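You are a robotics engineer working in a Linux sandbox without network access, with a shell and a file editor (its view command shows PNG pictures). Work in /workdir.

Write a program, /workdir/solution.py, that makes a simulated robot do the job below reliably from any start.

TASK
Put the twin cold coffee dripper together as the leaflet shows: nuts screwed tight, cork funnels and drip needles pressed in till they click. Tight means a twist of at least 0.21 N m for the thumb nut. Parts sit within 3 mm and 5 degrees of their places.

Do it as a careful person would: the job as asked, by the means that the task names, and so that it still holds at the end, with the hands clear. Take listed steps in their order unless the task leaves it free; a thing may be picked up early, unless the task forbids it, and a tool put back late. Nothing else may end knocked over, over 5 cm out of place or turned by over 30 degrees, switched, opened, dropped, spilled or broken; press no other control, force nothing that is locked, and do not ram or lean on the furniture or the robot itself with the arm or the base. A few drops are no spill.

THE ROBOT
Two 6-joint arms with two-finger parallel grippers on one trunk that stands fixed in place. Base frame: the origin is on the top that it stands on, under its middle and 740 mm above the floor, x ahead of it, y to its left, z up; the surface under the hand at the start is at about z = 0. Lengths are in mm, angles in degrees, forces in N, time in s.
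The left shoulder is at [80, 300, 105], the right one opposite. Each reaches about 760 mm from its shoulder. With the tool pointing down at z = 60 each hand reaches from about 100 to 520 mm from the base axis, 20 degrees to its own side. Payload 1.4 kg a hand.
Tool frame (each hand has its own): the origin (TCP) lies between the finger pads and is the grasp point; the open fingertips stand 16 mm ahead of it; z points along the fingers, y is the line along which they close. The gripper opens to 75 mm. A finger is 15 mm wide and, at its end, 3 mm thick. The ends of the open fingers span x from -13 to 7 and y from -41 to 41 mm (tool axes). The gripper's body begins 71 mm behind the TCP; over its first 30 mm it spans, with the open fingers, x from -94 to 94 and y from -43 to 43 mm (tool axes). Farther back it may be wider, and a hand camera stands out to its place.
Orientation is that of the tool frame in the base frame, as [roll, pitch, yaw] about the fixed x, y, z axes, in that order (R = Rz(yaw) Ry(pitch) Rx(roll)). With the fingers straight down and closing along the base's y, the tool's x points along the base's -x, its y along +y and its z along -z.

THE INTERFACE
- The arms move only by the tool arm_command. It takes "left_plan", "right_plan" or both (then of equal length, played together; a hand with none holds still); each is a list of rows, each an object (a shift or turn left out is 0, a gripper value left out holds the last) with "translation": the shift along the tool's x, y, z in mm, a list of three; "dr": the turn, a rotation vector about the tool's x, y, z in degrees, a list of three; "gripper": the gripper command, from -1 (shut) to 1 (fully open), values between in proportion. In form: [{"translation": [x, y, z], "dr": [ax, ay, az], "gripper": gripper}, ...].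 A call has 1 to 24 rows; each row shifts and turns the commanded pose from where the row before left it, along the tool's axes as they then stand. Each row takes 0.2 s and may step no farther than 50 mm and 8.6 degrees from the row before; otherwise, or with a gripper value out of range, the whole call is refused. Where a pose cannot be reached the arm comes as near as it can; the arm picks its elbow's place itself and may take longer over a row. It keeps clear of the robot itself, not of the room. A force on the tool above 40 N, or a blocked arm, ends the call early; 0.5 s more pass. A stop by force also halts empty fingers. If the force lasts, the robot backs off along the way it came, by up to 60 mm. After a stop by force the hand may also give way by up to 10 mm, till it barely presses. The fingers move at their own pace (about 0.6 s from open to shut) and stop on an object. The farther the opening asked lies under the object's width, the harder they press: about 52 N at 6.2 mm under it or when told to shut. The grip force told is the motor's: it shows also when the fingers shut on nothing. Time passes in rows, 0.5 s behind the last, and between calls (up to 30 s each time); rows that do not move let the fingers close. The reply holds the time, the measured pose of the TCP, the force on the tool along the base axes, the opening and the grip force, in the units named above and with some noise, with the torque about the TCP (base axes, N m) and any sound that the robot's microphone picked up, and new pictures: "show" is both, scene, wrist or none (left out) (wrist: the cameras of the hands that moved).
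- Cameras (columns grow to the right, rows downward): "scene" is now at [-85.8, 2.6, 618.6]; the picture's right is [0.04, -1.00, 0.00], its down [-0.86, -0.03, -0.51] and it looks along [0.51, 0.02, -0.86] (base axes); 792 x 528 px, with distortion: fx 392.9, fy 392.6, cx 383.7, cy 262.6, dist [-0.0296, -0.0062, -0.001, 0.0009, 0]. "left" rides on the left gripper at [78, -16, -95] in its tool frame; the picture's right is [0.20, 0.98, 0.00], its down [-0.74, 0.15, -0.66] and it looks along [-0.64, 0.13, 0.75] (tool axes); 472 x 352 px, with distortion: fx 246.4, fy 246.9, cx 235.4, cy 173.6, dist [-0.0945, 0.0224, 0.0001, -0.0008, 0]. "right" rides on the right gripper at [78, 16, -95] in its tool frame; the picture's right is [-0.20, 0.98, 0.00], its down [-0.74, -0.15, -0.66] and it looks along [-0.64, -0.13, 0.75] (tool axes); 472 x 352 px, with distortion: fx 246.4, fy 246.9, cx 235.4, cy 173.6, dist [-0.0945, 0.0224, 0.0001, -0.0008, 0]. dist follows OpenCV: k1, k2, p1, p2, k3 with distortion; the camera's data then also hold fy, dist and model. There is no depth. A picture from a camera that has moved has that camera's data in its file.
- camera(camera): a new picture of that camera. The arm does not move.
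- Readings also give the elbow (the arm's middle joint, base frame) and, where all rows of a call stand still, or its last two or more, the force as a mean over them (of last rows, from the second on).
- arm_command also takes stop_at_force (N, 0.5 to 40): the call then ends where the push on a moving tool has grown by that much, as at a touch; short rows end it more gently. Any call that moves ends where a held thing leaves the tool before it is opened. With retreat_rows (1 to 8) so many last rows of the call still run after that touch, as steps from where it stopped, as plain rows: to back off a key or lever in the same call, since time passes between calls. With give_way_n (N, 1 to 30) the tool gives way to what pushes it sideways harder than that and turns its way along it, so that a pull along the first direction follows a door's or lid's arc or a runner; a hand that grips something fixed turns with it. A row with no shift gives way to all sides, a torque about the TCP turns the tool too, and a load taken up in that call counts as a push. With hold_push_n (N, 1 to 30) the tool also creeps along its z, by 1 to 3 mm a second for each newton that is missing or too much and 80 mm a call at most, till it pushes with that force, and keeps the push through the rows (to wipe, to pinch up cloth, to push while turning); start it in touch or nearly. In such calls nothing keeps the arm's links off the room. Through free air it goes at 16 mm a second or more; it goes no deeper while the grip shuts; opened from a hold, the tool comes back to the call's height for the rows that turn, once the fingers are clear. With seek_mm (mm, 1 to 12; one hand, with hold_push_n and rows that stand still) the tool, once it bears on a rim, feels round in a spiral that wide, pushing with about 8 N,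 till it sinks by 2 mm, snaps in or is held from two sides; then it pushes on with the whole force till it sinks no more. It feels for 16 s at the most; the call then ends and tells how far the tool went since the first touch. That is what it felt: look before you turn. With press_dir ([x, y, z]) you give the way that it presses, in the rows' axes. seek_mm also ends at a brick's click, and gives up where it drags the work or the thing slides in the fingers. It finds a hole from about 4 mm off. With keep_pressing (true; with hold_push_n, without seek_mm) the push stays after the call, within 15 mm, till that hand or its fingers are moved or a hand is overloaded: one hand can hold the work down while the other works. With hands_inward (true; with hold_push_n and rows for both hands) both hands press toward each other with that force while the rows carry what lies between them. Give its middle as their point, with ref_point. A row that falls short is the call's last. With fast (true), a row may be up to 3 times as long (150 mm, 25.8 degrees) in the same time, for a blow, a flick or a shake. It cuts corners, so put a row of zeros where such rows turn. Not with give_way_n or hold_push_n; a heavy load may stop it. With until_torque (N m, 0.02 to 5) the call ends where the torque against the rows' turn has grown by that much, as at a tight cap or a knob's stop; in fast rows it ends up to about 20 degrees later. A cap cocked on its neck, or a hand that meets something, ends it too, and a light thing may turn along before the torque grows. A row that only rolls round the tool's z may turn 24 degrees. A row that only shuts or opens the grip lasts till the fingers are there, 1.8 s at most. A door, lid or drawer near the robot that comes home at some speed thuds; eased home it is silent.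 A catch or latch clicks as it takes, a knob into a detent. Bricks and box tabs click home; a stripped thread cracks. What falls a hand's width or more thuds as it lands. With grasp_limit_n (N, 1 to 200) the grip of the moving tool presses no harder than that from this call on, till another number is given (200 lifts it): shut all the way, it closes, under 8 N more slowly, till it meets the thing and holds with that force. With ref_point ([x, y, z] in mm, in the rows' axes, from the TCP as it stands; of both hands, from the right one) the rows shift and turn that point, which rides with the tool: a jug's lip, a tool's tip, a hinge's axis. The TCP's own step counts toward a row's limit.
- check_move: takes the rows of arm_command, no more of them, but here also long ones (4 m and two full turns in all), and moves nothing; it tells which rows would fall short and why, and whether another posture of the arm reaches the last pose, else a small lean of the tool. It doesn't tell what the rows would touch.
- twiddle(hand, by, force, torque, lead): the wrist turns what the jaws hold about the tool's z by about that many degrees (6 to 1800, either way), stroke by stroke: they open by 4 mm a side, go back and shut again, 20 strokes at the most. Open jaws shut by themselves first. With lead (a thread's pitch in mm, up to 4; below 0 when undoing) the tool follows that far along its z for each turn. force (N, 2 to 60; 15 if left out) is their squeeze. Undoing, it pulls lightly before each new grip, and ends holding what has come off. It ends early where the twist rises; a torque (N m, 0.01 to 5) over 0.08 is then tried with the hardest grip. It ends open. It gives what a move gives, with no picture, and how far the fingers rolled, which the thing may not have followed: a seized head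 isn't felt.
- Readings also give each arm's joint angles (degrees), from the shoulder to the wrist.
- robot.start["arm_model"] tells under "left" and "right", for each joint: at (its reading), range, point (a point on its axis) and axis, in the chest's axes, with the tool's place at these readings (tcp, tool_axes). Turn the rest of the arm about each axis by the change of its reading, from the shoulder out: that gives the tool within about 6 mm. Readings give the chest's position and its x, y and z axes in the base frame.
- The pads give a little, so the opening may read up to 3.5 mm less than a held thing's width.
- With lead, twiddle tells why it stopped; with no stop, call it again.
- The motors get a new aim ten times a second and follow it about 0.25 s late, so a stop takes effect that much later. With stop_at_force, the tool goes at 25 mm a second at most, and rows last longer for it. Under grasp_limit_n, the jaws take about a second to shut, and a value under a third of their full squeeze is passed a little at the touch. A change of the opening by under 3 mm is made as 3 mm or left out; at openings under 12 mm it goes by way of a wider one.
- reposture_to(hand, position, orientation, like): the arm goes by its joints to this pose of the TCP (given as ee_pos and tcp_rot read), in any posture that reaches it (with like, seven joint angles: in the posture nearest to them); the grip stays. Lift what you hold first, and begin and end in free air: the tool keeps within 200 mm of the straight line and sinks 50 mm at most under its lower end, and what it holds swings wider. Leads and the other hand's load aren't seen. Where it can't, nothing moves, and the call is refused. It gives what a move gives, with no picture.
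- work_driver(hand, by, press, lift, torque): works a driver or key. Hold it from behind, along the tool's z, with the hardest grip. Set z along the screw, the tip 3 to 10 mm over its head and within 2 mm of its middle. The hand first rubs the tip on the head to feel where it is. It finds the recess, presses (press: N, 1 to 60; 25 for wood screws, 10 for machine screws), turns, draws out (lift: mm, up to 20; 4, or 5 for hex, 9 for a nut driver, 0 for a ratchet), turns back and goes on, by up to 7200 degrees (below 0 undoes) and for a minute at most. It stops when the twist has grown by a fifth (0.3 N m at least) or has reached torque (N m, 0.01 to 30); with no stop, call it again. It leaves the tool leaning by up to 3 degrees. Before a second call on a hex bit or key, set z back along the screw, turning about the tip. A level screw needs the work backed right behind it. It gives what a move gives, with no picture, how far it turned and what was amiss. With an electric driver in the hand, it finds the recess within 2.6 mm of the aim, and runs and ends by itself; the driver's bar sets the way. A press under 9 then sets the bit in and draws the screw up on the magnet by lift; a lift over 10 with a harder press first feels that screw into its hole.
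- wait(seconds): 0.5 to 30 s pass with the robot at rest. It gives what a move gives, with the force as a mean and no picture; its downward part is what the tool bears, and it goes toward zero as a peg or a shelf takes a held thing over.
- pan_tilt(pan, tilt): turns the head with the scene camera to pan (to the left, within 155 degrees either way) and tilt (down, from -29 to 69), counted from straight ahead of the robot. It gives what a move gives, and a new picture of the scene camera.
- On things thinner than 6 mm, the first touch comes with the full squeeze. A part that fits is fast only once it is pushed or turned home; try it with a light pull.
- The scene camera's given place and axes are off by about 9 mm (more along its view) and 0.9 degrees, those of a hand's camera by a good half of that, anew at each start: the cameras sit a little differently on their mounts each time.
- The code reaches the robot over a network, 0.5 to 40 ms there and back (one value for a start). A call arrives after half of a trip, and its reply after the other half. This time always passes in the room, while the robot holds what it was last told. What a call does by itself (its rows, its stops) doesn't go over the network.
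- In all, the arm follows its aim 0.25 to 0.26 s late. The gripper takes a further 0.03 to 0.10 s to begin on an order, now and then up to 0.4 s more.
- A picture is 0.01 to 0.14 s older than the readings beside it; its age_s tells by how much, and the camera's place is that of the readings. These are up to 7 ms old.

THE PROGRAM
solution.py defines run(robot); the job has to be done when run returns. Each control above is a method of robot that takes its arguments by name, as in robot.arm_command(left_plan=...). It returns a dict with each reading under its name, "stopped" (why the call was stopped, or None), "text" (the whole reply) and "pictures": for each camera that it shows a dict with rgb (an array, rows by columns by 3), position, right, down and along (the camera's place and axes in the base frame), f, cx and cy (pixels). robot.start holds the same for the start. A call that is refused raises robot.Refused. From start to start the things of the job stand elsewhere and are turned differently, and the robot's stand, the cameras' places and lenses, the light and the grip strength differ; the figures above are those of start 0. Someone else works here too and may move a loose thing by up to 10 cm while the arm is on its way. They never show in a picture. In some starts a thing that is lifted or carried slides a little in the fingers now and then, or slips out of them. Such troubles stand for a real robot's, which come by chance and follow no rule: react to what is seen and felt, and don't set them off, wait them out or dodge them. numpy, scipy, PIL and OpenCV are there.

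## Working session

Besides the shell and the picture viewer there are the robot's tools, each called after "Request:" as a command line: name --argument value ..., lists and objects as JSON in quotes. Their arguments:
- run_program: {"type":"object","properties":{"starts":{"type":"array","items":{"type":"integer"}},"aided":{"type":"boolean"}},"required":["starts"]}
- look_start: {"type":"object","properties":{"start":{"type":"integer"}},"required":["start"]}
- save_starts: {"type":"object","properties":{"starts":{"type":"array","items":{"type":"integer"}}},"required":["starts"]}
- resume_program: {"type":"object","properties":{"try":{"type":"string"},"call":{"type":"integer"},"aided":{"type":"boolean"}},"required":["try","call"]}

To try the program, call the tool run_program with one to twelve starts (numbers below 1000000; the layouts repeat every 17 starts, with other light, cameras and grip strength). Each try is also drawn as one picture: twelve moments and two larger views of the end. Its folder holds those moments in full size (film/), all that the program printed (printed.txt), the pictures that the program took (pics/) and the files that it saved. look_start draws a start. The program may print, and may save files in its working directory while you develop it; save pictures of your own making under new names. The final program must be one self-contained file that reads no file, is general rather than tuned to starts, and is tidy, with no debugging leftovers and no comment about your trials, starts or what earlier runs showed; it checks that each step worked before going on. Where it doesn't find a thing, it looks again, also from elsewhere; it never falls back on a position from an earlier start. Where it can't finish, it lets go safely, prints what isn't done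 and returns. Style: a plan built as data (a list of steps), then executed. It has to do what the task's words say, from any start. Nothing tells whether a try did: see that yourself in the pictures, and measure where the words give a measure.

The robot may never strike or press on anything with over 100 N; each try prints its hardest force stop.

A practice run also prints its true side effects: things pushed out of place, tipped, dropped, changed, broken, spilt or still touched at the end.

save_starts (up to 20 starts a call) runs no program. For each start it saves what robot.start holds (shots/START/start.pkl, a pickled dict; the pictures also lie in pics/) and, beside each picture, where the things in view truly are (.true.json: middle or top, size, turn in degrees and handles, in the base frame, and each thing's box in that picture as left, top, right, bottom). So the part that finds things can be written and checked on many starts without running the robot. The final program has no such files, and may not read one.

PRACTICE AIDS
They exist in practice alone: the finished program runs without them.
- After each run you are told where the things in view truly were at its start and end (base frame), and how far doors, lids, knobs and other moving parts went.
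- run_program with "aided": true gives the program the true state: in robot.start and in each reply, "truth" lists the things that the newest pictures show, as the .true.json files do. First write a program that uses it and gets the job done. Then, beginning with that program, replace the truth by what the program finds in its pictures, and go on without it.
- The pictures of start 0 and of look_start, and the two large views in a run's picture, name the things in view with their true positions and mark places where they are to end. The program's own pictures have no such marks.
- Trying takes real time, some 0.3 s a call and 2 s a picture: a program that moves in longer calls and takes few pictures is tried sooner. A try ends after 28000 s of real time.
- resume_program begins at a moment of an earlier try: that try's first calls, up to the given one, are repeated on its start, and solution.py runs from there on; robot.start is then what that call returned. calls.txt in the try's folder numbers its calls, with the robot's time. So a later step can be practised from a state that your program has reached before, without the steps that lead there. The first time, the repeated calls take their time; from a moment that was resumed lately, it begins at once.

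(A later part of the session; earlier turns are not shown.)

Request:
run_program --starts '[200,201,202,203,204,205,206,207,208,209]' --aided true

```text
start 200: the program ran to its end; ended at 1090 s after 535 calls; force stops 0; side effects: none; picture: runs/069_start200/film.png
truly, at the start (base frame, mm): dripper shelf middle [245.0, 270.0, 17.0], turned -90.0 degrees; dripper leg middle [490.0, 320.0, 76.0], turned -90.0 degrees; coffee flask middle [191.0, 646.0, 36.0], turned -82.0 degrees; grounds cup middle [421.0, 526.0, 34.0], turned -170.0 degrees; mesh filter middle [296.0, 523.0, 30.0], turned -8.0 degrees; water tank middle [513.0, 605.0, 48.0], turned -169.0 degrees; tank lid middle [480.0, 399.0, 8.0], turned 105.0 degrees; dripper leg middle [490.0, 220.0, 76.0], turned -90.0 degrees; coffee flask middle [100.0, 83.0, 36.0], turned -38.0 degrees; grounds cup middle [136.0, 177.0, 34.0], turned 80.0 degrees; mesh filter middle [385.0, 53.0, 30.0], turned -177.0 degrees; water tank middle [607.0, -58.0, 48.0], turned 0.0 degrees; tank lid middle [505.0, -26.0, 8.0], turned -97.0 degrees; cork funnel middle [78.0, 484.0, 8.0], turned 118.0 degrees; thumb nut middle [156.0, 384.0, 8.0], turned 158.0 degrees; drip needle middle [230.0, 83.0, 52.0], turned 90.0 degrees
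truly, at the end (base frame, mm): dripper shelf middle [370.0, 270.0, 131.0], turned -89.0 degrees; dripper leg middle [370.0, 385.0, 80.0], turned -91.0 degrees; coffee flask middle [371.0, 319.0, 55.0], turned -152.0 degrees; grounds cup middle [370.0, 321.0, 152.0], turned 162.0 degrees; water tank middle [372.0, 221.0, 226.0], turned 93.0 degrees; tank lid middle [372.0, 222.0, 275.0], turned 165.0 degrees; dripper leg middle [370.0, 155.0, 80.0], turned -91.0 degrees; coffee flask middle [370.0, 220.0, 55.0], turned 13.0 degrees; grounds cup middle [371.0, 221.0, 152.0], turned 100.0 degrees; water tank middle [371.0, 321.0, 226.0], turned 31.0 degrees; tank lid middle [370.0, 322.0, 275.0], turned -77.0 degrees; cork funnel middle [370.0, 220.0, 92.0], turned 8.0 degrees; thumb nut middle [370.0, 155.0, 144.0], turned 29.0 degrees; drip needle middle [371.0, 321.0, 256.0], turned 136.0 degrees; cork funnel middle [371.0, 319.0, 92.0], turned 165.0 degrees; thumb nut middle [370.0, 385.0, 144.0], turned -119.0 degrees

start 201: the program ran to its end; ended at 1066 s after 447 calls; force stops 0; side effects: none; picture: runs/069_start201/film.png
truly, at the start (base frame, mm): dripper shelf middle [245.0, 270.0, 17.0], turned -90.0 degrees; dripper leg middle [490.0, 320.0, 76.0], turned -90.0 degrees; coffee flask middle [321.0, 595.0, 36.0], turned 24.0 degrees; grounds cup middle [472.0, 596.0, 34.0], turned 162.0 degrees; mesh filter middle [253.0, 502.0, 30.0], turned 87.0 degrees; water tank middle [588.0, 541.0, 48.0], turned 108.0 degrees; tank lid middle [409.0, 469.0, 8.0], turned 70.0 degrees; dripper leg middle [490.0, 220.0, 76.0], turned -90.0 degrees; coffee flask middle [364.0, 56.0, 36.0], turned 1.0 degrees; grounds cup middle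 [343.0, -46.0, 34.0], turned -60.0 degrees; mesh filter middle [489.0, 141.0, 30.0], turned -91.0 degrees; water tank middle [451.0, 63.0, 48.0], turned -82.0 degrees; tank lid middle [149.0, -10.0, 8.0], turned 108.0 degrees; cork funnel middle [75.0, 496.0, 8.0], turned -133.0 degrees; thumb nut middle [308.0, 456.0, 8.0], turned 174.0 degrees; drip needle middle [230.0, 83.0, 52.0], turned 90.0 degrees
truly, at the end (base frame, mm): dripper shelf middle [370.0, 270.0, 131.0], turned -90.0 degrees; dripper leg middle [370.0, 385.0, 80.0], turned -90.0 degrees; coffee flask middle [371.0, 221.0, 55.0], turned -46.0 degrees; grounds cup middle [370.0, 220.0, 152.0], turned 53.0 degrees; mesh filter middle [368.0, 320.0, 170.0], turned 38.0 degrees; water tank middle [588.0, 541.0, 48.0], turned 108.0 degrees; tank lid middle [409.0, 469.0, 8.0], turned 70.0 degrees; dripper leg middle [370.0, 155.0, 80.0], turned -90.0 degrees; coffee flask middle [369.0, 319.0, 55.0], turned 31.0 degrees; grounds cup middle [369.0, 320.0, 152.0], turned 10.0 degrees; mesh filter middle [371.0, 220.0, 170.0], turned -21.0 degrees; water tank middle [491.0, 630.0, 28.0], turned 99.0 degrees; tank lid middle [149.0, -10.0, 8.0], turned 108.0 degrees; cork funnel middle [369.0, 319.0, 92.0], turned 146.0 degrees; thumb nut middle [370.0, 385.0, 144.0], turned 151.0 degrees; drip needle middle [230.0, 83.0, 52.0], turned 90.0 degrees
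Stopped, because neither hand can get at the tank where it seems to be. Not done: fit the left tank, fit the right tank, fit the left needle, press the left needle, fit the right needle, press the right needle, fit the left lid, fit the right lid.

start 202: the program ran to its end; ended at 1119 s after 541 calls; force stops 0; side effects: none; picture: runs/069_start202/film.png
truly, at the start (base frame, mm): dripper shelf middle [245.0, 170.0, 17.0], turned -90.0 degrees; dripper leg middle [490.0, 220.0, 76.0], turned -90.0 degrees; coffee flask middle [185.0, 427.0, 36.0], turned -37.0 degrees; grounds cup middle [514.0, 551.0, 34.0], turned -114.0 degrees; mesh filter middle [266.0, 544.0, 30.0], turned 178.0 degrees; water tank middle [304.0, 373.0, 48.0], turned 159.0 degrees; tank lid middle [548.0, 437.0, 8.0], turned 160.0 degrees; dripper leg middle [490.0, 120.0, 76.0], turned -90.0 degrees; coffee flask middle [54.0, 100.0, 36.0], turned 1.0 degrees; grounds cup middle [368.0, -137.0, 34.0], turned 44.0 degrees; mesh filter middle [479.0, -15.0, 30.0], turned -82.0 degrees; water tank middle [553.0, -165.0, 48.0], turned 84.0 degrees; tank lid middle [352.0, -40.0, 8.0], turned -127.0 degrees; cork funnel middle [452.0, 442.0, 8.0], turned 168.0 degrees; thumb nut middle [166.0, 264.0, 8.0], turned 162.0 degrees; drip needle middle [230.0, -17.0, 52.0], turned 90.0 degrees
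truly, at the end (base frame, mm): dripper shelf middle [370.0, 170.0, 131.0], turned -89.0 degrees; dripper leg middle [370.0, 285.0, 80.0], turned -91.0 degrees; coffee flask middle [371.0, 221.0, 55.0], turned -117.0 degrees; grounds cup middle [371.0, 120.0, 152.0], turned 126.0 degrees; water tank middle [371.0, 220.0, 226.0], turned 129.0 degrees; tank lid middle [371.0, 221.0, 275.0], turned 140.0 degrees; dripper leg middle [370.0, 55.0, 80.0], turned -91.0 degrees; coffee flask middle [371.0, 120.0, 55.0], turned 91.0 degrees; grounds cup middle [370.0, 220.0, 152.0], turned 125.0 degrees; water tank middle [372.0, 120.0, 226.0], turned 114.0 degrees; tank lid middle [372.0, 120.0, 275.0], turned 173.0 degrees; cork funnel middle [371.0, 120.0, 92.0], turned 128.0 degrees; thumb nut middle [370.0, 285.0, 144.0], turned 117.0 degrees; drip needle middle [371.0, 220.0, 256.0], turned 130.0 degrees; cork funnel middle [371.0, 221.0, 92.0], turned 130.0 degrees; thumb nut middle [370.0, 55.0, 144.0], turned -118.0 degrees

start 203: the program ran to its end; ended at 1322 s after 633 calls; force stops 0; side effects: none; picture: runs/069_start203/film.png
truly, at the start (base frame, mm): dripper shelf middle [245.0, 270.0, 17.0], turned -90.0 degrees; dripper leg middle [490.0, 320.0, 76.0], turned -90.0 degrees; coffee flask middle [279.0, 643.0, 36.0], turned 8.0 degrees; grounds cup middle [119.0, 487.0, 34.0], turned 65.0 degrees; mesh filter middle [396.0, 480.0, 30.0], turned 103.0 degrees; water tank middle [481.0, 470.0, 48.0], turned -125.0 degrees; tank lid middle [500.0, 586.0, 8.0], turned 31.0 degrees; dripper leg middle [490.0, 220.0, 76.0], turned -90.0 degrees; coffee flask middle [134.0, -31.0, 36.0], turned 81.0 degrees; grounds cup middle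 [372.0, 64.0, 34.0], turned 167.0 degrees; mesh filter middle [236.0, -35.0, 30.0], turned 154.0 degrees; water tank middle [579.0, -7.0, 48.0], turned 132.0 degrees; tank lid middle [476.0, 147.0, 8.0], turned 161.0 degrees; cork funnel middle [309.0, 551.0, 8.0], turned -173.0 degrees; thumb nut middle [411.0, 550.0, 8.0], turned -92.0 degrees; drip needle middle [230.0, 83.0, 52.0], turned 90.0 degrees
truly, at the end (base frame, mm): dripper shelf middle [370.0, 270.0, 131.0], turned -89.0 degrees; dripper leg middle [370.0, 385.0, 80.0], turned -90.0 degrees; coffee flask middle [369.0, 220.0, 55.0], turned -30.0 degrees; grounds cup middle [371.0, 320.0, 152.0], turned -23.0 degrees; water tank middle [371.0, 321.0, 226.0], turned -135.0 degrees; tank lid middle [371.0, 321.0, 275.0], turned -78.0 degrees; dripper leg middle [370.0, 155.0, 80.0], turned -90.0 degrees; coffee flask middle [371.0, 320.0, 55.0], turned 171.0 degrees; grounds cup middle [371.0, 220.0, 152.0], turned 118.0 degrees; water tank middle [372.0, 219.0, 226.0], turned 122.0 degrees; tank lid middle [371.0, 219.0, 275.0], turned -78.0 degrees; cork funnel middle [369.0, 220.0, 92.0], turned -126.0 degrees; thumb nut middle [370.0, 385.0, 144.0], turned -111.0 degrees; drip needle middle [371.0, 321.0, 256.0], turned 131.0 degrees; cork funnel middle [371.0, 320.0, 92.0], turned 74.0 degrees; thumb nut middle [370.0, 155.0, 144.0], turned 11.0 degrees

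start 204: the program ran to its end; ended at 1503 s after 672 calls; force stops 0; side effects: none; picture: runs/069_start204/film.png
truly, at the start (base frame, mm): dripper shelf middle [245.0, -30.0, 17.0], turned -90.0 degrees; dripper leg middle [490.0, 20.0, 76.0], turned -90.0 degrees; coffee flask middle [113.0, -52.0, 36.0], turned -65.0 degrees; grounds cup middle [398.0, 277.0, 34.0], turned -13.0 degrees; mesh filter middle [231.0, 335.0, 30.0], turned 12.0 degrees; water tank middle [506.0, 275.0, 48.0], turned -175.0 degrees; tank lid middle [464.0, 172.0, 8.0], turned 104.0 degrees; dripper leg middle [490.0, -80.0, 76.0], turned -90.0 degrees; coffee flask middle [235.0, -333.0, 36.0], turned -85.0 degrees; grounds cup middle [339.0, -254.0, 34.0], turned -24.0 degrees; mesh filter middle [132.0, -232.0, 30.0], turned -8.0 degrees; water tank middle [653.0, -326.0, 48.0], turned -99.0 degrees; tank lid middle [477.0, -155.0, 8.0], turned -170.0 degrees; cork funnel middle [106.0, 101.0, 8.0], turned 166.0 degrees; thumb nut middle [200.0, 244.0, 8.0], turned -12.0 degrees; drip needle middle [230.0, -217.0, 52.0], turned 90.0 degrees
truly, at the end (base frame, mm): dripper shelf middle [370.0, -30.0, 131.0], turned -89.0 degrees; dripper leg middle [370.0, -145.0, 80.0], turned -90.0 degrees; coffee flask middle [371.0, 20.0, 55.0], turned -96.0 degrees; grounds cup middle [371.0, -80.0, 152.0], turned -142.0 degrees; water tank middle [372.0, 20.0, 226.0], turned 64.0 degrees; tank lid middle [371.0, 20.0, 275.0], turned 95.0 degrees; dripper leg middle [370.0, 85.0, 80.0], turned -91.0 degrees; coffee flask middle [370.0, -81.0, 55.0], turned -15.0 degrees; grounds cup middle [371.0, 20.0, 152.0], turned 115.0 degrees; water tank middle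 [371.0, -79.0, 226.0], turned -78.0 degrees; tank lid middle [371.0, -79.0, 275.0], turned 120.0 degrees; cork funnel middle [371.0, 20.0, 92.0], turned 77.0 degrees; thumb nut middle [370.0, 85.0, 144.0], turned -51.0 degrees; drip needle middle [372.0, 20.0, 256.0], turned 119.0 degrees; cork funnel middle [370.0, -81.0, 92.0], turned 109.0 degrees; thumb nut middle [370.0, -145.0, 144.0], turned -143.0 degrees

start 205: the program ran to its end; ended at 813 s after 314 calls; force stops 0; side effects: none; picture: runs/069_start205/film.png
truly, at the start (base frame, mm): dripper shelf middle [245.0, 70.0, 17.0], turned -90.0 degrees; dripper leg middle [490.0, 120.0, 76.0], turned -90.0 degrees; coffee flask middle [147.0, 184.0, 36.0], turned -118.0 degrees; grounds cup middle [475.0, 242.0, 34.0], turned -118.0 degrees; mesh filter middle [391.0, 309.0, 30.0], turned 91.0 degrees; water tank middle [492.0, 355.0, 48.0], turned 171.0 degrees; dripper leg middle [490.0, 20.0, 76.0], turned -90.0 degrees; coffee flask middle [131.0, -148.0, 36.0], turned -85.0 degrees; grounds cup middle [316.0, -143.0, 34.0], turned -120.0 degrees; mesh filter middle [425.0, -168.0, 30.0], turned -16.0 degrees; water tank middle [473.0, -77.0, 48.0], turned -8.0 degrees; tank lid middle [291.0, -237.0, 8.0], turned -163.0 degrees; cork funnel middle [284.0, 276.0, 8.0], turned 101.0 degrees; thumb nut middle [199.0, 304.0, 8.0], turned 66.0 degrees; drip needle middle [230.0, -117.0, 52.0], turned 90.0 degrees; cork funnel middle [619.0, -220.0, 8.0], turned -66.0 degrees
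truly, at the end (base frame, mm): dripper shelf middle [369.0, 70.0, 131.0], turned -90.0 degrees; dripper leg middle [370.0, 185.0, 80.0], turned -91.0 degrees; coffee flask middle [370.0, 19.0, 55.0], turned -148.0 degrees; grounds cup middle [475.0, 242.0, 34.0], turned -118.0 degrees; mesh filter middle [391.0, 309.0, 30.0], turned 91.0 degrees; water tank middle [492.0, 355.0, 48.0], turned 171.0 degrees; tank lid middle [249.0, 461.0, 8.0], turned 173.0 degrees; dripper leg middle [370.0, -45.0, 80.0], turned -90.0 degrees; coffee flask middle [370.0, 120.0, 55.0], turned -35.0 degrees; grounds cup middle [316.0, -143.0, 34.0], turned -120.0 degrees; mesh filter middle [425.0, -168.0, 30.0], turned -16.0 degrees; water tank middle [473.0, -77.0, 48.0], turned -8.0 degrees; tank lid middle [291.0, -237.0, 8.0], turned -163.0 degrees; cork funnel middle [370.0, 120.0, 92.0], turned 73.0 degrees; thumb nut middle [199.0, 304.0, 8.0], turned 66.0 degrees; drip needle middle [230.0, -117.0, 52.0], turned 90.0 degrees
Stopped, because no nut is to be found. Not done: fit the right nut, tighten the right nut, fit the left cup, fit the right cup, fit the left filter, fit the right filter, fit the left tank, fit the right tank, fit the left needle, press the left needle, fit the right needle, press the right needle, fit the left lid, fit the right lid.

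start 206: the program ran to its end; ended at 582 s after 186 calls; force stops 0; side effects: none; picture: runs/069_start206/film.png
truly, at the start (base frame, mm): dripper shelf middle [245.0, 70.0, 17.0], turned -90.0 degrees; dripper leg middle [490.0, 120.0, 76.0], turned -90.0 degrees; coffee flask middle [132.0, 145.0, 36.0], turned 112.0 degrees; grounds cup middle [560.0, 452.0, 34.0], turned -27.0 degrees; mesh filter middle [481.0, 207.0, 30.0], turned 110.0 degrees; water tank middle [289.0, 406.0, 48.0], turned -1.0 degrees; tank lid middle [273.0, 300.0, 8.0], turned -64.0 degrees; dripper leg middle [490.0, 20.0, 76.0], turned -90.0 degrees; coffee flask middle [673.0, -226.0, 36.0], turned 113.0 degrees; grounds cup middle [480.0, -226.0, 34.0], turned 100.0 degrees; mesh filter middle [576.0, -207.0, 30.0], turned 156.0 degrees; water tank middle [334.0, -258.0, 48.0], turned -173.0 degrees; tank lid middle [372.0, -126.0, 8.0], turned 105.0 degrees; cork funnel middle [166.0, 247.0, 8.0], turned -10.0 degrees; thumb nut middle [455.0, 301.0, 8.0], turned -140.0 degrees; drip needle middle [230.0, -117.0, 52.0], turned 90.0 degrees
truly, at the end (base frame, mm): dripper shelf middle [245.0, 70.0, 17.0], turned -90.0 degrees; dripper leg middle [490.0, 120.0, 76.0], turned -90.0 degrees; coffee flask middle [371.0, 120.0, 55.0], turned 113.0 degrees; grounds cup middle [560.0, 452.0, 34.0], turned -27.0 degrees; mesh filter middle [481.0, 207.0, 30.0], turned 110.0 degrees; water tank middle [289.0, 406.0, 48.0], turned -1.0 degrees; tank lid middle [273.0, 300.0, 8.0], turned -64.0 degrees; dripper leg middle [490.0, 20.0, 76.0], turned -90.0 degrees; coffee flask middle [369.0, 20.0, 55.0], turned -160.0 degrees; grounds cup middle [480.0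, -226.0, 34.0], turned 100.0 degrees; mesh filter middle [576.0, -207.0, 30.0], turned 156.0 degrees; water tank middle [334.0, -258.0, 48.0], turned -173.0 degrees; tank lid middle [372.0, -126.0, 8.0], turned 105.0 degrees; cork funnel middle [371.0, 120.0, 92.0], turned -49.0 degrees; thumb nut middle [455.0, 301.0, 8.0], turned -140.0 degrees; drip needle middle [230.0, -117.0, 52.0], turned 90.0 degrees
Stopped, because no cork is to be found. Not done: fit the right cork, press the right cork, fit the left leg, fit the right leg, fit the shelf, fit the left nut, tighten the left nut, fit the right nut, tighten the right nut, fit the left cup, fit the right cup, fit the left filter, fit the right filter, fit the left tank, fit the right tank, fit the left needle, press the left needle, fit the right needle, press the right needle, fit the left lid, fit the right lid.

start 207: the program ran to its end; ended at 2069 s after 705 calls; force stops 0; side effects: none; picture: runs/069_start207/film.png
truly, at the start (base frame, mm): dripper shelf middle [245.0, 270.0, 17.0], turned -90.0 degrees; dripper leg middle [490.0, 320.0, 76.0], turned -90.0 degrees; coffee flask middle [464.0, 511.0, 36.0], turned -108.0 degrees; grounds cup middle [537.0, 651.0, 34.0], turned 123.0 degrees; mesh filter middle [361.0, 496.0, 30.0], turned 90.0 degrees; water tank middle [549.0, 530.0, 48.0], turned 88.0 degrees; tank lid middle [484.0, 407.0, 8.0], turned -155.0 degrees; dripper leg middle [490.0, 220.0, 76.0], turned -90.0 degrees; coffee flask middle [314.0, -58.0, 36.0], turned 2.0 degrees; grounds cup middle [407.0, -22.0, 34.0], turned -90.0 degrees; mesh filter middle [141.0, -57.0, 30.0], turned 78.0 degrees; water tank middle [485.0, 17.0, 48.0], turned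 166.0 degrees; tank lid middle [610.0, -41.0, 8.0], turned 166.0 degrees; cork funnel middle [193.0, 475.0, 8.0], turned 160.0 degrees; drip needle middle [230.0, 83.0, 52.0], turned 90.0 degrees; cork funnel middle [392.0, 58.0, 8.0], turned 76.0 degrees
truly, at the end (base frame, mm): dripper shelf middle [370.0, 270.0, 131.0], turned -89.0 degrees; dripper leg middle [370.0, 385.0, 80.0], turned -90.0 degrees; coffee flask middle [371.0, 319.0, 55.0], turned -138.0 degrees; grounds cup middle [370.0, 220.0, 152.0], turned 107.0 degrees; water tank middle [371.0, 220.0, 226.0], turned 110.0 degrees; tank lid middle [371.0, 320.0, 275.0], turned -85.0 degrees; dripper leg middle [370.0, 155.0, 80.0], turned -90.0 degrees; coffee flask middle [370.0, 221.0, 55.0], turned 82.0 degrees; grounds cup middle [370.0, 320.0, 152.0], turned -49.0 degrees; water tank middle [370.0, 320.0, 226.0], turned -163.0 degrees; tank lid middle [609.0, -40.0, 8.0], turned 161.0 degrees; cork funnel middle [371.0, 319.0, 92.0], turned 101.0 degrees; thumb nut middle [370.0, 155.0, 144.0], turned -122.0 degrees; drip needle middle [370.0, 320.0, 256.0], turned 132.0 degrees; cork funnel middle [370.0, 221.0, 92.0], turned -3.0 degrees; thumb nut middle [370.0, 385.0, 144.0], turned -114.0 degrees
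Stopped, because no lid is to be found. Not done: fit the right lid.

start 208: the program ran to its end; ended at 1347 s after 606 calls; force stops 0; side effects: none; picture: runs/069_start208/film.png
truly, at the start (base frame, mm): dripper shelf middle [245.0, -80.0, 17.0], turned -90.0 degrees; dripper leg middle [490.0, -30.0, 76.0], turned -90.0 degrees; coffee flask middle [274.0, 268.0, 36.0], turned 177.0 degrees; grounds cup middle [497.0, 208.0, 34.0], turned -56.0 degrees; mesh filter middle [482.0, 76.0, 30.0], turned -47.0 degrees; water tank middle [660.0, 225.0, 48.0], turned 151.0 degrees; tank lid middle [389.0, 198.0, 8.0], turned 87.0 degrees; dripper leg middle [490.0, -130.0, 76.0], turned -90.0 degrees; coffee flask middle [167.0, -215.0, 36.0], turned 7.0 degrees; grounds cup middle [380.0, -333.0, 34.0], turned -174.0 degrees; mesh filter middle [668.0, -372.0, 30.0], turned 4.0 degrees; water tank middle [479.0, -393.0, 48.0], turned 137.0 degrees; tank lid middle [482.0, -277.0, 8.0], turned 91.0 degrees; cork funnel middle [147.0, 57.0, 8.0], turned -114.0 degrees; thumb nut middle [148.0, 136.0, 8.0], turned -143.0 degrees; drip needle middle [230.0, -267.0, 52.0], turned 90.0 degrees
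truly, at the end (base frame, mm): dripper shelf middle [371.0, -80.0, 131.0], turned -90.0 degrees; dripper leg middle [370.0, -195.0, 80.0], turned -91.0 degrees; coffee flask middle [371.0, -130.0, 55.0], turned 154.0 degrees; grounds cup middle [372.0, -130.0, 152.0], turned -148.0 degrees; water tank middle [372.0, -130.0, 226.0], turned 89.0 degrees; tank lid middle [371.0, -30.0, 275.0], turned 67.0 degrees; dripper leg middle [370.0, 35.0, 80.0], turned -91.0 degrees; coffee flask middle [371.0, -31.0, 55.0], turned 27.0 degrees; grounds cup middle [371.0, -30.0, 152.0], turned -125.0 degrees; water tank middle [371.0, -30.0, 226.0], turned -144.0 degrees; tank lid middle [372.0, -129.0, 275.0], turned 57.0 degrees; cork funnel middle [371.0, -31.0, 92.0], turned -97.0 degrees; thumb nut middle [370.0, 35.0, 144.0], turned -177.0 degrees; drip needle middle [371.0, -30.0, 256.0], turned 109.0 degrees; cork funnel middle [371.0, -130.0, 92.0], turned -153.0 degrees; thumb nut middle [370.0, -195.0, 144.0], turned 36.0 degrees

start 209: the program ran to its end; ended at 798 s after 312 calls; force stops 0; side effects: none; picture: runs/069_start209/film.png
truly, at the start (base frame, mm): dripper shelf middle [245.0, 270.0, 17.0], turned -90.0 degrees; dripper leg middle [490.0, 320.0, 76.0], turned -90.0 degrees; coffee flask middle [131.0, 473.0, 36.0], turned -120.0 degrees; grounds cup middle [317.0, 470.0, 34.0], turned 31.0 degrees; mesh filter middle [567.0, 651.0, 30.0], turned -126.0 degrees; water tank middle [486.0, 585.0, 48.0], turned -97.0 degrees; tank lid middle [406.0, 470.0, 8.0], turned -89.0 degrees; dripper leg middle [490.0, 220.0, 76.0], turned -90.0 degrees; coffee flask middle [359.0, -44.0, 36.0], turned 30.0 degrees; grounds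 cup middle [387.0, 54.0, 34.0], turned 128.0 degrees; mesh filter middle [299.0, 46.0, 30.0], turned -25.0 degrees; water tank middle [588.0, -4.0, 48.0], turned -177.0 degrees; tank lid middle [480.0, 44.0, 8.0], turned 106.0 degrees; cork funnel middle [275.0, 566.0, 8.0], turned -76.0 degrees; thumb nut middle [489.0, 483.0, 8.0], turned 27.0 degrees; drip needle middle [230.0, 83.0, 52.0], turned 90.0 degrees
truly, at the end (base frame, mm): dripper shelf middle [371.0, 269.0, 131.0], turned -90.0 degrees; dripper leg middle [370.0, 385.0, 80.0], turned -91.0 degrees; coffee flask middle [371.0, 320.0, 55.0], turned -151.0 degrees; grounds cup middle [317.0, 470.0, 34.0], turned 31.0 degrees; water tank middle [486.0, 585.0, 48.0], turned -97.0 degrees; tank lid middle [406.0, 470.0, 8.0], turned -89.0 degrees; dripper leg middle [370.0, 155.0, 80.0], turned -90.0 degrees; coffee flask middle [369.0, 221.0, 55.0], turned 20.0 degrees; grounds cup middle [387.0, 54.0, 34.0], turned 128.0 degrees; mesh filter middle [299.0, 46.0, 30.0], turned -25.0 degrees; water tank middle [588.0, -4.0, 48.0], turned -177.0 degrees; tank lid middle [480.0, 44.0, 8.0], turned 106.0 degrees; cork funnel middle [371.0, 320.0, 92.0], turned 124.0 degrees; thumb nut middle [370.0, 385.0, 144.0], turned -5.0 degrees; drip needle middle [230.0, 83.0, 52.0], turned 90.0 degrees; cork funnel middle [369.0, 221.0, 92.0], turned 92.0 degrees
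Stopped, because no nut is to be found. Not done: fit the right nut, tighten the right nut, fit the left cup, fit the right cup, fit the left filter, fit the right filter, fit the left tank, fit the right tank, fit the left needle, press the left needle, fit the right needle, press the right needle, fit the left lid, fit the right lid.
```

```bash
cd /workdir; for d in runs/069_*; do echo == $d; grep -E '^(NOTE|TROUBLE|CRASH|SLID)' $d/log.txt | cut -c1-170; grep ^END $d/log.txt; done
```

```text
== runs/069_start200
TROUBLE fit the shelf can't multiply sequence by non-int of type 'numpy.bool' CRASH Traceback (most recent call last):
TROUBLE fit the shelf can't multiply sequence by non-int of type 'numpy.bool' CRASH Traceback (most recent call last):
TROUBLE fit the shelf can't multiply sequence by non-int of type 'numpy.bool' CRASH Traceback (most recent call last):
TROUBLE fit the right cup can't multiply sequence by non-int of type 'numpy.bool' CRASH Traceback (most recent call last):
SLID [ 1.54 -0.29 -4.63] 24.94
TROUBLE fit the right tank the tank has slid in the fingers
END sim 1089.7 real 1734 cpu 85 rss 333
== runs/069_start201
NOTE dropped tank [369.63 323.43 213.87] None
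TROUBLE fit the left tank dropped for practice
TROUBLE fit the left tank neither hand can get at the tank where it seems to be
TROUBLE fit the left tank neither hand can get at the tank where it seems to be
TROUBLE fit the left tank neither hand can get at the tank where it seems to be
TROUBLE fit the left tank neither hand can get at the tank where it seems to be
TROUBLE fit the left tank neither hand can get at the tank where it seems to be
TROUBLE fit the left tank neither hand can get at the tank where it seems to be
TROUBLE fit the left tank neither hand can get at the tank where it seems to be
END sim 1065.5 real 1626 cpu 130 rss 334
== runs/069_start202
NOTE dropped nut [366.01 291.   182.78] None
TROUBLE fit the left nut dropped for practice
END sim 1119.3 real 1819 cpu 91 rss 329
== runs/069_start203
SLID [-2.56  0.47  3.86] 19.52
TROUBLE fit the right flask the flask has slid in the fingers
NOTE dropped cork [391.95 -18.67  74.62] None
TROUBLE fit the left cork dropped for practice
NOTE dropped filter [367.32 466.89  48.22] None
TROUBLE fit the left filter dropped for practice
NOTE dropped lid [493.78 526.67  80.43] None
TROUBLE fit the left lid dropped for practice
TROUBLE fit the right lid can't multiply sequence by non-int of type 'numpy.bool' CRASH Traceback (most recent call last):
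SLID [-1.73 -2.74  4.67] 38.19
TROUBLE fit the right lid the lid has slid in the fingers
END sim 1321.9 real 2075 cpu 133 rss 334
== runs/069_start204
NOTE dropped cork [370.83  21.77 128.22] None
TROUBLE fit the left cork dropped for practice
NOTE dropped cup [ 321.05 -271.42   91.01] None
TROUBLE fit the left cup dropped for practice
TROUBLE fit the left cup the arm is too short for that
NOTE dropped tank [462.11 256.15 101.5 ] None
TROUBLE fit the left tank dropped for practice
SLID [-0.8  -0.37  2.35] 19.9
TROUBLE fit the right lid the lid has slid in the fingers
END sim 1502.8 real 2233 cpu 148 rss 334
== runs/069_start205
TROUBLE fit the right flask can't multiply sequence by non-int of type 'numpy.bool' CRASH Traceback (most recent call last):
SLID [13.8   2.34  4.38] 20.25
TROUBLE fit the right leg the leg has slid in the fingers
TROUBLE fit the right nut no nut is to be found
END sim 812.9 real 1113 cpu 88 rss 392
== runs/069_start206
TROUBLE fit the right flask can't multiply sequence by non-int of type 'numpy.bool' CRASH Traceback (most recent call last):
TROUBLE fit the right flask can't multiply sequence by non-int of type 'numpy.bool' CRASH Traceback (most recent call last):
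NOTE dropped cork [  91.85 -136.66   94.94] None
TROUBLE fit the left cork dropped for practice
TROUBLE fit the right cork no cork is to be found
END sim 581.9 real 700 cpu 64 rss 400
== runs/069_start207
NOTE dropped nut [ 73.14 533.68  53.82] None
TROUBLE fit the left nut dropped for practice
TROUBLE fit the right cup the left arm was stopped in row 9 (left hand): the held thing left the tool; the commanded pose is now the measured one
NOTE dropped lid [585.87 -32.51  46.76] None
TROUBLE fit the left lid dropped for practice
SLID [-1.34  1.34 -3.03] 27.06
TROUBLE fit the left lid the lid has slid in the fingers
TROUBLE fit the right lid neither hand can get at the lid where it seems to be
TROUBLE fit the right lid neither hand can get at the lid where it seems to be
TROUBLE fit the right lid no lid is to be found
END sim 2068.7 real 3235 cpu 513 rss 434
== runs/069_start208
TROUBLE fit the right flask can't multiply sequence by non-int of type 'numpy.bool' CRASH Traceback (most recent call last):
TROUBLE fit the right cork can't multiply sequence by non-int of type 'numpy.bool' CRASH Traceback (most recent call last):
NOTE dropped filter [ 649.47 -375.96   29.8 ] None
TROUBLE fit the right filter dropped for practice
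NOTE dropped lid [ 358.9  -287.92  203.11] None
TROUBLE fit the left lid dropped for practice
END sim 1347.1 real 2085 cpu 109 rss 333
== runs/069_start209
NOTE dropped cork [80.48 76.09 81.2 ] None
TROUBLE fit the right cork dropped for practice
NOTE dropped nut [224.67 431.77  67.8 ] None
TROUBLE fit the left nut dropped for practice
TROUBLE fit the left nut the left arm was stopped in row 7 (left hand): the held thing left the tool; the commanded pose is now the measured one
TROUBLE fit the right nut no nut is to be found
END sim 798.1 real 1159 cpu 129 rss 417
```

```bash
cd /workdir; cat src/f_survey.py
```

```text
# ---------------------------------------------------------------------------
# What stands where
# ---------------------------------------------------------------------------
# Things that lie ready in a fixed arrangement: the height at which each stands, and what it holds.
FIXTURES = {
    "base": (0, []),
    "shelf": (12, []),
    "leg rack": (0, [("leg", shift(0, side * 50, 4)) for side in (1, -1)]),
    "needle rack": (0, [("needle", shift(0, side * 28, 8)) for side in (1, -1)]),
}
LOOSE_KINDS = ("tank", "cork", "filter", "lid", "flask", "cup", "nut")  # these stand on the bare table
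FLAT_KINDS = (*FIXTURES, "shelf rest")
SURE = {"cup": 0.46, "flask": 0.31, "leg": 0.46, "tank": 0.42}  # credit from which a find counts, where it is less than usual
VIEW_WOBBLE = [0.6, 0.6, 0.6, 0.12, 0.12, 0.12]  # how far one view may be from what its carrier tells


def sure(kind):
    return SURE.get(kind, 0.58)


def vacant(places, things, gap):
    """Which places on the table are at least so far from the things."""
    free = np.ones(len(places), bool)
    for thing in things:
        free &= thing.distance(places * [1, 1, 0] + UP * (thing.foot[2] + 0.6 * thing.shape.height)) > gap
    return free


def fit_together(views, things, carriers, reaches, move_things=True):
    """Fit the errors of the cameras' carriers, and the places of the things, to all the views at once."""
    poses = [thing.pose for thing in things]
    freedoms = [[15, 15] + [2] * (not thing.shape.round) for thing in things] if move_things else []
    spreads = [carrier.ERROR_SPREAD for carrier in carriers] + [VIEW_WOBBLE] * len(views) + freedoms
    ends = np.cumsum([len(spread) for spread in spreads])
    last = [None] * len(spreads)

    def assign(values):
        parts = np.split(values, ends[:-1])
        changed = [not np.array_equal(part, old) for part, old in zip(parts, last)]
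        last[:] = parts
        for carrier, errors in zip(carriers, parts):
            carrier.errors = errors
        for k, view in enumerate(views, len(carriers)):
            if changed[k] or any(changed[:len(carriers)]):
                view.pose = view.carrier.camera(view.reading) @ nudge(parts[k])
        for k, (thing, pose, _) in enumerate(zip(things, poses, freedoms), len(carriers) + len(views)):
            if changed[k]:
                thing.pose = pose @ standing(*parts[k][:2], 0, *parts[k][2:])

    start = np.zeros(ends[-1])
    start[:ends[len(carriers) - 1]] = np.concatenate([carrier.errors for carrier in carriers])
    pairs = [(view, thing) for view in views for thing in things if len(view.visible_edges(thing, things)[0]) > 10]
    if pairs:
        adjust(pairs, things, assign, np.concatenate(spreads), reaches, start)


def overall_agreement(view, things, others):
    """The share of all the things' edges that a view bears out."""
    shares, counts = np.transpose([view.agreement(thing, others) for thing in things])
    return shares @ counts / max(counts.sum(), 150)


def locate_camera(view, things, target, spread):
    """Correct the pose of a view by the things that it shows, which lie around a target."""
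    poses = [thing.pose for thing in things]
    frame = shift(*target - view.eye) @ view.pose
    step = align([view], things, things, frame, spread, (5, 4, 3, 2), search=True)
    for thing, pose in zip(things, poses):
        thing.pose = pose
    view.pose = inv(frame @ nudge(step) @ inv(frame)) @ view.pose


def calibrate(arm, views):
    """Set an arm's errors so that they explain where its camera was found to be."""
    def misfit(errors):
        arm.errors = errors
        offs = [difference(view.pose, arm.camera(view.reading), view.eye + 300 * view.pose[:3, 2]) for view in views]
        return np.r_[(np.array(offs) / [2, 2, 2, 0.5, 0.5, 0.5]).ravel(), errors / arm.ERROR_SPREAD]

    arm.errors = least_squares(misfit, arm.errors, max_nfev=8).x


def bare_table(view, things):
    """Which pixels show nothing but the table, and which tell nothing because something known is in front."""
    light, red, blue = cv2.split(cv2.GaussianBlur(view.colours(things), (0, 0), 1.5))
    odd = (np.abs(red) > 0.04) | (np.abs(blue) > 0.05) | (blue - red > 0.04) | (light < -0.7) | (light > 0.4)
    odd |= norm(cv2.GaussianBlur(view.grain, (0, 0), 1.0), axis=2) > 0.5
    known = copy(view)
    known.masked = view.masked.copy()
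    for thing in things + ROBOT_BODY[1:]:
        known.mask_hull(apply(thing.pose, thing.shape.surface), 7)
    covered = known.masked > 0
    wide = cv2.morphologyEx(np.uint8(~odd | covered), cv2.MORPH_OPEN, cv2.getStructuringElement(cv2.MORPH_ELLIPSE, (15, 15)))
    return (cv2.dilate(wide * ~covered, np.ones((5, 5))) > 0) & ~covered, covered


class Clutter:
    """Whatever else stands on the table: columns on the places that are not bare, as high as they could be."""

    CELL, CORNER, COUNT = 10.0, np.array([0.0, -900.0, 0.0]), (86, 181, 46)
    TALLEST = 190.0  # in the working area; behind it the leaflets rise higher, leaning back
    BACK, SLOPE = 510.0, 2.2

    def __init__(self, views, things, furniture):
        self.furniture = furniture  # things of a known shape that count as clutter
        points = self.CORNER + self.CELL * np.moveaxis(np.indices(self.COUNT), 0, -1)
        clear, seen = np.zeros((2, *self.COUNT), bool)
        for view in views:
            bare, covered = bare_table(view, things)
            pixels, shown = view.spots(points)
            clear |= shown & (sample(np.float32(bare), pixels) > 0.5)
            seen |= shown & (sample(np.float32(covered), pixels) < 0.5)
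        x, height = points[:, :1, :1, 0], points[..., 2]
        taken = ndimage.binary_opening(seen[..., 0] & ~clear[..., 0] & (x[..., 0] > 50), np.ones((3, 3)))
        taken |= ndimage.binary_closing(taken, np.ones((1, 14))) & ~clear[..., 0] & (x[..., 0] > self.BACK)
        possible = taken[..., None] & ~clear & (height <= np.where(x > self.BACK, self.SLOPE * (x - self.BACK), self.TALLEST))
        solid = np.cumsum(possible[..., ::-1], -1)[..., ::-1] > 0
        for thing in furniture:
            solid |= thing.distance(points) < 0
        self.field = self.CELL * (ndimage.distance_transform_edt(~solid) - ndimage.distance_transform_edt(solid))

    def near(self, points, reach):
        return points[..., 0] > 0

    def distance(self, points):
        index = np.moveaxis((points - self.CORNER) / self.CELL, -1, 0)
        return ndimage.map_coordinates(self.field, index, order=1, mode="nearest") - self.CELL / 2


class Changes:
    """Where scene views differ from earlier ones that were taken from the same poses."""

    def __init__(self, pairs, world):
        self.things, self.maps, self.spots = opaque(world.things), [], []  # spots: (place, area) of whatever is new and not known
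        self.vacated = [thing for thing in world.first_seen if thing.kind in world.missing(SEATS)]
        for earlier, view in pairs:
            view.pose, view.masked = earlier.pose, view.masked | earlier.masked
            before, now = (cv2.GaussianBlur(20 * np.sqrt(np.float32(rgb) + 8), (0, 0), 2.0) for rgb in (earlier.rgb, view.rgb))
            now -= np.median((now - before)[::4, ::4], (0, 1))
            change = now - np.clip(now, cv2.erode(before, None), cv2.dilate(before, None))  # the head may be off by a pixel
            light = change.mean(2)
            changed = (np.abs(light) > 8) | (norm(change - light[..., None], axis=2) > 3.5)
            self.maps.append((view, cv2.blur(np.float32(changed), (11, 11))))
            bare, covered = bare_table(view, [thing for thing in world.things if thing.kind not in ("base", "leg rack", "needle rack")])
            new = cv2.morphologyEx(np.uint8(changed & ~bare & ~covered), cv2.MORPH_OPEN, np.ones((5, 5)))
            labels, count = ndimage.label(cv2.dilate(new, np.ones((7, 7))))
            for label in range(1, count + 1):
                pixels = np.argwhere(new * (labels == label))[:, ::-1]
                place = view.on_level(pixels.mean(0), 15)[0]
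                if on_table(place):
                    self.spots.append((place, len(pixels) * (norm(place - view.eye) / view.focal[0]) ** 2))
            DEV("changes", view, changed, new)

    def none_at(self, points):
        """Which points are seen to look as they did, when no missing part was there."""
        same = [view.unhidden(points, self.things) & (sample(share, view.project(points)) < 0.1) for view, share in self.maps]
        return np.any(same, 0) & np.all([norm((points - thing.middle)[:, :2], axis=1) > 20 for thing in self.vacated], 0)


class World:
    """The things on the table, as far as they have been seen."""

    def __init__(self):
        self.things = []
        self.hints = []  # (credit, thing, eye) for places that deserve a closer look
        self.lost_at = None  # where the last thing went missing
        self.searched = True  # since then
        self.changes = None  # while it is searched for
        self.lost_kinds = set()  # parts of these kinds may have landed on their heads
        self.overviews = []  # scene views from before anything was touched
        self.first_seen = []  # the things as they stood when they were found
        self.surveyed = {}  # the poses of the fixtures at the end of the survey, by kind
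        self.clutter = None
        self.fitted = {}  # by kind and place

    def of_kind(self, kind):
        return [thing for thing in self.things if thing.kind == kind]

    @property
    def base(self):
        return self.of_kind("base")[0]

    def seat(self, kind, place):
        return self.base.pose @ shift(0, place, SEATS[kind].height)

    def missing(self, kinds=LOOSE_KINDS):
        return [kind for kind in kinds if len(self.of_kind(kind)) < len(SEATS[kind].places)]

    def level_at(self, place):
        """The height of the top of whatever is under a place."""
        heights = np.arange(0, place[2], 3.0)
        column = np.c_[np.tile(place[:2], (len(heights), 1)), heights]
        return heights[np.min([thing.distance(column) for thing in self.things], 0) < 4].max(initial=0.0)

    def on_base(self, thing):
        return self.base.distance(thing.middle * [1, 1, 0] + 10 * UP) < 10

    def astray(self, thing):
        """Whether a part that is not fitted lies in the way, or does not stand straight."""
        return tilt_of(thing.pose) > 0.5 or self.on_base(thing)

    def near_base(self, places, reach=500):
        return np.abs(apply(inv(self.base.pose), places)[..., 1]) < reach

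    def open_at(self, points):
        """At which points nothing speaks against a missing part."""
        return ~self.changes.none_at(points) if self.changes else np.ones(len(points), bool)

    def may_rest(self, thing):
        """Whether a part can be where it seems: not sunk into the table or a loose part, nor at a place that has not changed."""
        surface = apply(thing.pose, thing.shape.surface)
        loose = [other for other in self.things if other.kind in LOOSE_KINDS and other not in self.fitted.values()]
        overlaps = any(thing.distance(apply(other.pose, other.shape.surface)).min() < -5 or other.distance(surface).min() < -5 for other in loose)
        return surface[:, 2].min() > -7 and not overlaps and self.open_at(thing.middle[None])[0]

    def add(self, thing):
        self.things.append(thing)
        self.first_seen.append(thing if thing.kind in FIXTURES else copy(thing))

    def lose(self, thing):
        DEV("lost", thing.kind, thing.foot)
        self.things.remove(thing)
        self.lost_kinds.add(thing.kind)
        self.lost_at, self.searched, self.hints = thing.middle, False, []

    def map_clutter(self):
        self.clutter = Clutter(self.overviews, self.first_seen, self.find_stand())

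    def find_stand(self):
        """The wire stand of the kit to the left, which is too airy to show as clutter; in a list that is empty if it is not there."""
        frame = Thing("frame", self.base.pose @ shift(y=420), Shape([Block(53, 53, 0, 135)]))
        align(self.overviews, [frame], self.first_seen, frame.pose, [25, 25, 0, 0, 0, 2], search=True)
        DEV("stand", inv(self.base.pose)[:2] @ frame.pose[:, 3], [view.bears_out(frame, self.first_seen) for view in self.overviews])
        return [Thing("pump stand", frame.pose)] * any(view.bears_out(frame, self.first_seen) > 0.25 for view in self.overviews)

    def find_fixtures(self, view, least):
        """Add the fixtures that a scene view shows with the least credit or more; tells whether all are known now."""
        colours = view.colours(self.things)
        for kind, (z, contents) in FIXTURES.items():
            if self.of_kind(kind):
                continue
            if kind == "base":
                yaws, wanted = np.arange(-45, 46, 3.0), on_table
            else:
                yaws = yaw_of(self.base.pose) + np.arange(-24, 25, 3.0)
                wanted = lambda places: self.near_base(places) & vacant(places, self.things, 15)
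            finds = find(view, colours, kind, [standing(0, 0, z, yaw) for yaw in yaws], wanted, self.things, most=3)
            DEV("fixture", kind, [(score, thing.foot) for score, thing in finds])
            if not finds or finds[0][0] < least + 0.17 * (kind == "base"):  # the camera is calibrated on the base
                return False
            fixture = finds[0][1]
            for thing in [fixture] + [Thing(name, fixture.pose @ place) for name, place in contents]:
                self.add(thing)
            fit_together([view], self.things, [view.carrier], (3, 2, 1.5))
        return True

    def find_missing(self, view, but=()):
        """Add the loose things that a view shows standing and that are not known yet; a faint one has to be seen from two sides."""
        kinds = [kind for kind in self.missing() if kind not in but]
        colours = view.colours(self.things) if kinds else None
        for kind in kinds:
            wanted = lambda places: self.near_base(places) & vacant(places, self.things + ROBOT_BODY, 12)
            for credit, thing in find(view, colours, kind, [np.eye(4)], wanted, self.things):
                if credit < 0.6 * sure(kind) or not vacant(thing.foot[None], self.things, 12)[0]:
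                    continue
                hinted = any(other.kind == kind and norm(other.foot - thing.foot) < 12 and norm(eye - view.eye) > 80 for _, other, eye in self.hints)
                hinted &= kind in SURE or kind not in self.lost_kinds  # or else it may be faint because it has tipped over
                if (hinted or credit > sure(kind)) and kind in self.missing():
                    DEV("found", kind, thing.foot, credit)
                    self.add(thing)
                else:
                    self.hints.append((credit / sure(kind), thing, view.eye))

    def trust_hint(self, kind):
        """As a last resort, count the likeliest of the doubtful finds as a missing part."""
        hints = [hint for hint in self.hints if hint[1].kind == kind and vacant(hint[1].middle[None], self.things, 12)[0]]
        if hints:
            self.things.append(max(hints, key=lambda hint: hint[0])[1])

    def flats_around(self, place, reach):
        """The things near a place that a part could come to rest on, each with the height of its top."""
        flats = [(thing, thing.foot[2] + thing.shape.height) for thing in self.things if thing.kind in FLAT_KINDS]
        return [(flat, top) for flat, top in flats if flat.distance(np.r_[place[:2], top]) < reach]

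    def find_fallen(self, view, kind):
        """What in a view could be a lost part, wherever and however it has come to rest; as find() tells it."""
        colours = view.colours(self.things)

        def free(middles):
            room = np.min([thing.distance(middles) for thing in self.things + ROBOT_BODY], 0)
            return (room > 3) & view.unhidden(middles, opaque(self.things)) & self.open_at(middles)

        finds = find(view, colours, kind, all_stances(kind, 0), free, self.things)
        for flat, top in self.flats_around(self.lost_at, 70):
            over = lambda middles: free(middles) & (flat.distance(middles * [1, 1, 0] + top * UP) < 3)
            finds += find(view, colours, kind, all_stances(kind, top), over, self.things, most=3)
        homes = [self.of_kind(rack)[0].pose @ place for rack in FIXTURES for held, place in FIXTURES[rack][1] if held == kind]
        for pose in homes + [self.seat(kind, place) for place in SEATS[kind].places]:
            if all(norm(pose[:3, 3] - other.foot) > 20 for other in self.of_kind(kind)):
                thing = Thing(kind, pose)
                finds.append((refit(view.suited_to(kind), likeness(colours, kind), thing, self.things) or 0.0, thing))
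        return finds

    def suspects(self, view, kind):
        """What could be a lost part, in a view or among the changes, with its share of a sure credit; best first."""
        def nearness(place, reach):
            return np.exp(-(norm((place - self.lost_at)[:2]) / reach) ** 2)

        finds = [(credit / sure(kind) * nearness(thing.middle, 600), thing) for credit, thing in self.find_fallen(view, kind)]
        for place, area in self.changes.spots:
            size = min(area / (7 * SHAPES[kind].extent), 1) * (1 if self.clutter.distance(place[None])[0] > -25 else 0.2)
            finds.append((0.6 + 0.25 * size * nearness(place, 400), Thing(kind, shift(*place[:2], self.level_at(place + 15 * UP)))))
        finds.sort(key=lambda item: -item[0])
        DEV("fallen", kind, [(round(float(credit), 2), thing.middle, round(tilt_of(thing.pose))) for credit, thing in finds[:5]])
        return [(share, thing) for share, thing in finds if share > 0.6]

    def examine(self, views, thing):
        """A copy of a part as some close-ups show it, and its credit as a share of that which makes a find sure."""
        others = [other for other in self.things if other is not thing]
        seen = fit_freely(views, thing, others)
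        credit = overall_credit(views, seen, others)
        DEV("examined", thing.kind, thing.middle, tilt_of(thing.pose), seen.middle, tilt_of(seen.pose), credit)
        return seen, credit / sure(thing.kind)

    def identify(self, views, suspect):
        """Examine a suspect, and the best of the other ways in which its part could rest about there."""
        levels = {0} | {round(top) for _, top in self.flats_around(suspect.middle, 30) if top < suspect.middle[2] + 30}
        results = []
        for trust, trial in [(1.05, suspect)] + likeliest_stances(views, suspect.kind, suspect.middle, levels, self.things):
            seen, credit = self.examine(views, stance_by_outline(views, trial, self.things) if trial.kind == "nut" else trial)
            credit *= self.may_rest(seen)
            results.append((trust * credit, seen, credit))
        return max(results, key=lambda result: result[0])[1:]

    def review(self, view, things):
        """Bring the places of things up to date with a view, and lose those that are gone; tells whether all were as known."""
        colours, as_known = view.colours(self.things), True
        for thing in things:
            trial = copy(thing)
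            others = [other for other in self.things if other is not thing]
            if view.unhidden(apply(thing.pose, LOOKS[thing.kind].probes), others).mean() < 0.7:
                continue
            credit = refit(view.suited_to(thing.kind), likeness(colours, thing.kind), trial, others, spread=5)
            DEV("review", thing.kind, thing.foot, trial.foot - thing.foot, credit)
            if credit is not None and credit > 0.6 * sure(thing.kind):
                as_known &= norm(trial.foot - thing.foot) < 8
                thing.pose = trial.pose
            elif credit is not None and credit < 0.4 * sure(thing.kind):
                as_known = False
                self.lose(thing)
        return as_known

    def next_look(self, views, tried):
        """Where to look for missing things: at the best hint, or where the views show least of the table."""
        kinds = self.missing(SEATS)
        for _, thing, _ in sorted(self.hints, key=lambda hint: -hint[0]):
            if thing.kind in kinds and vacant(thing.foot[None], self.things, 12)[0] and all(norm(place - thing.foot) > 40 for place in tried):
                return thing.foot
        places = np.array([(x, y, 10) for x in range(-30, 740, 20) for y in range(-780, 781, 20)], float)
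        places = places[self.near_base(places, 420) & vacant(places, self.things + ROBOT_BODY, 20)]
        looks = sum(view.unhidden(places, self.things) * min(1, 450 / norm(view.eye - places, axis=1).min()) for view in views)
        looks = looks + sum(norm(places - place, axis=1) < 70 for place in tried)
        need = np.exp(-3.0 * looks) * np.where((self.clutter.distance(places) > -25) & self.open_at(places), 1, 0.01)
        if self.lost_at is not None:
            need *= 1 + 40 * np.exp(-(norm((places - self.lost_at)[:, :2], axis=1) / 120) ** 4)
        return places[(np.exp(-norm(places[:, None] - places, axis=2) / 60) @ need).argmax()]
```

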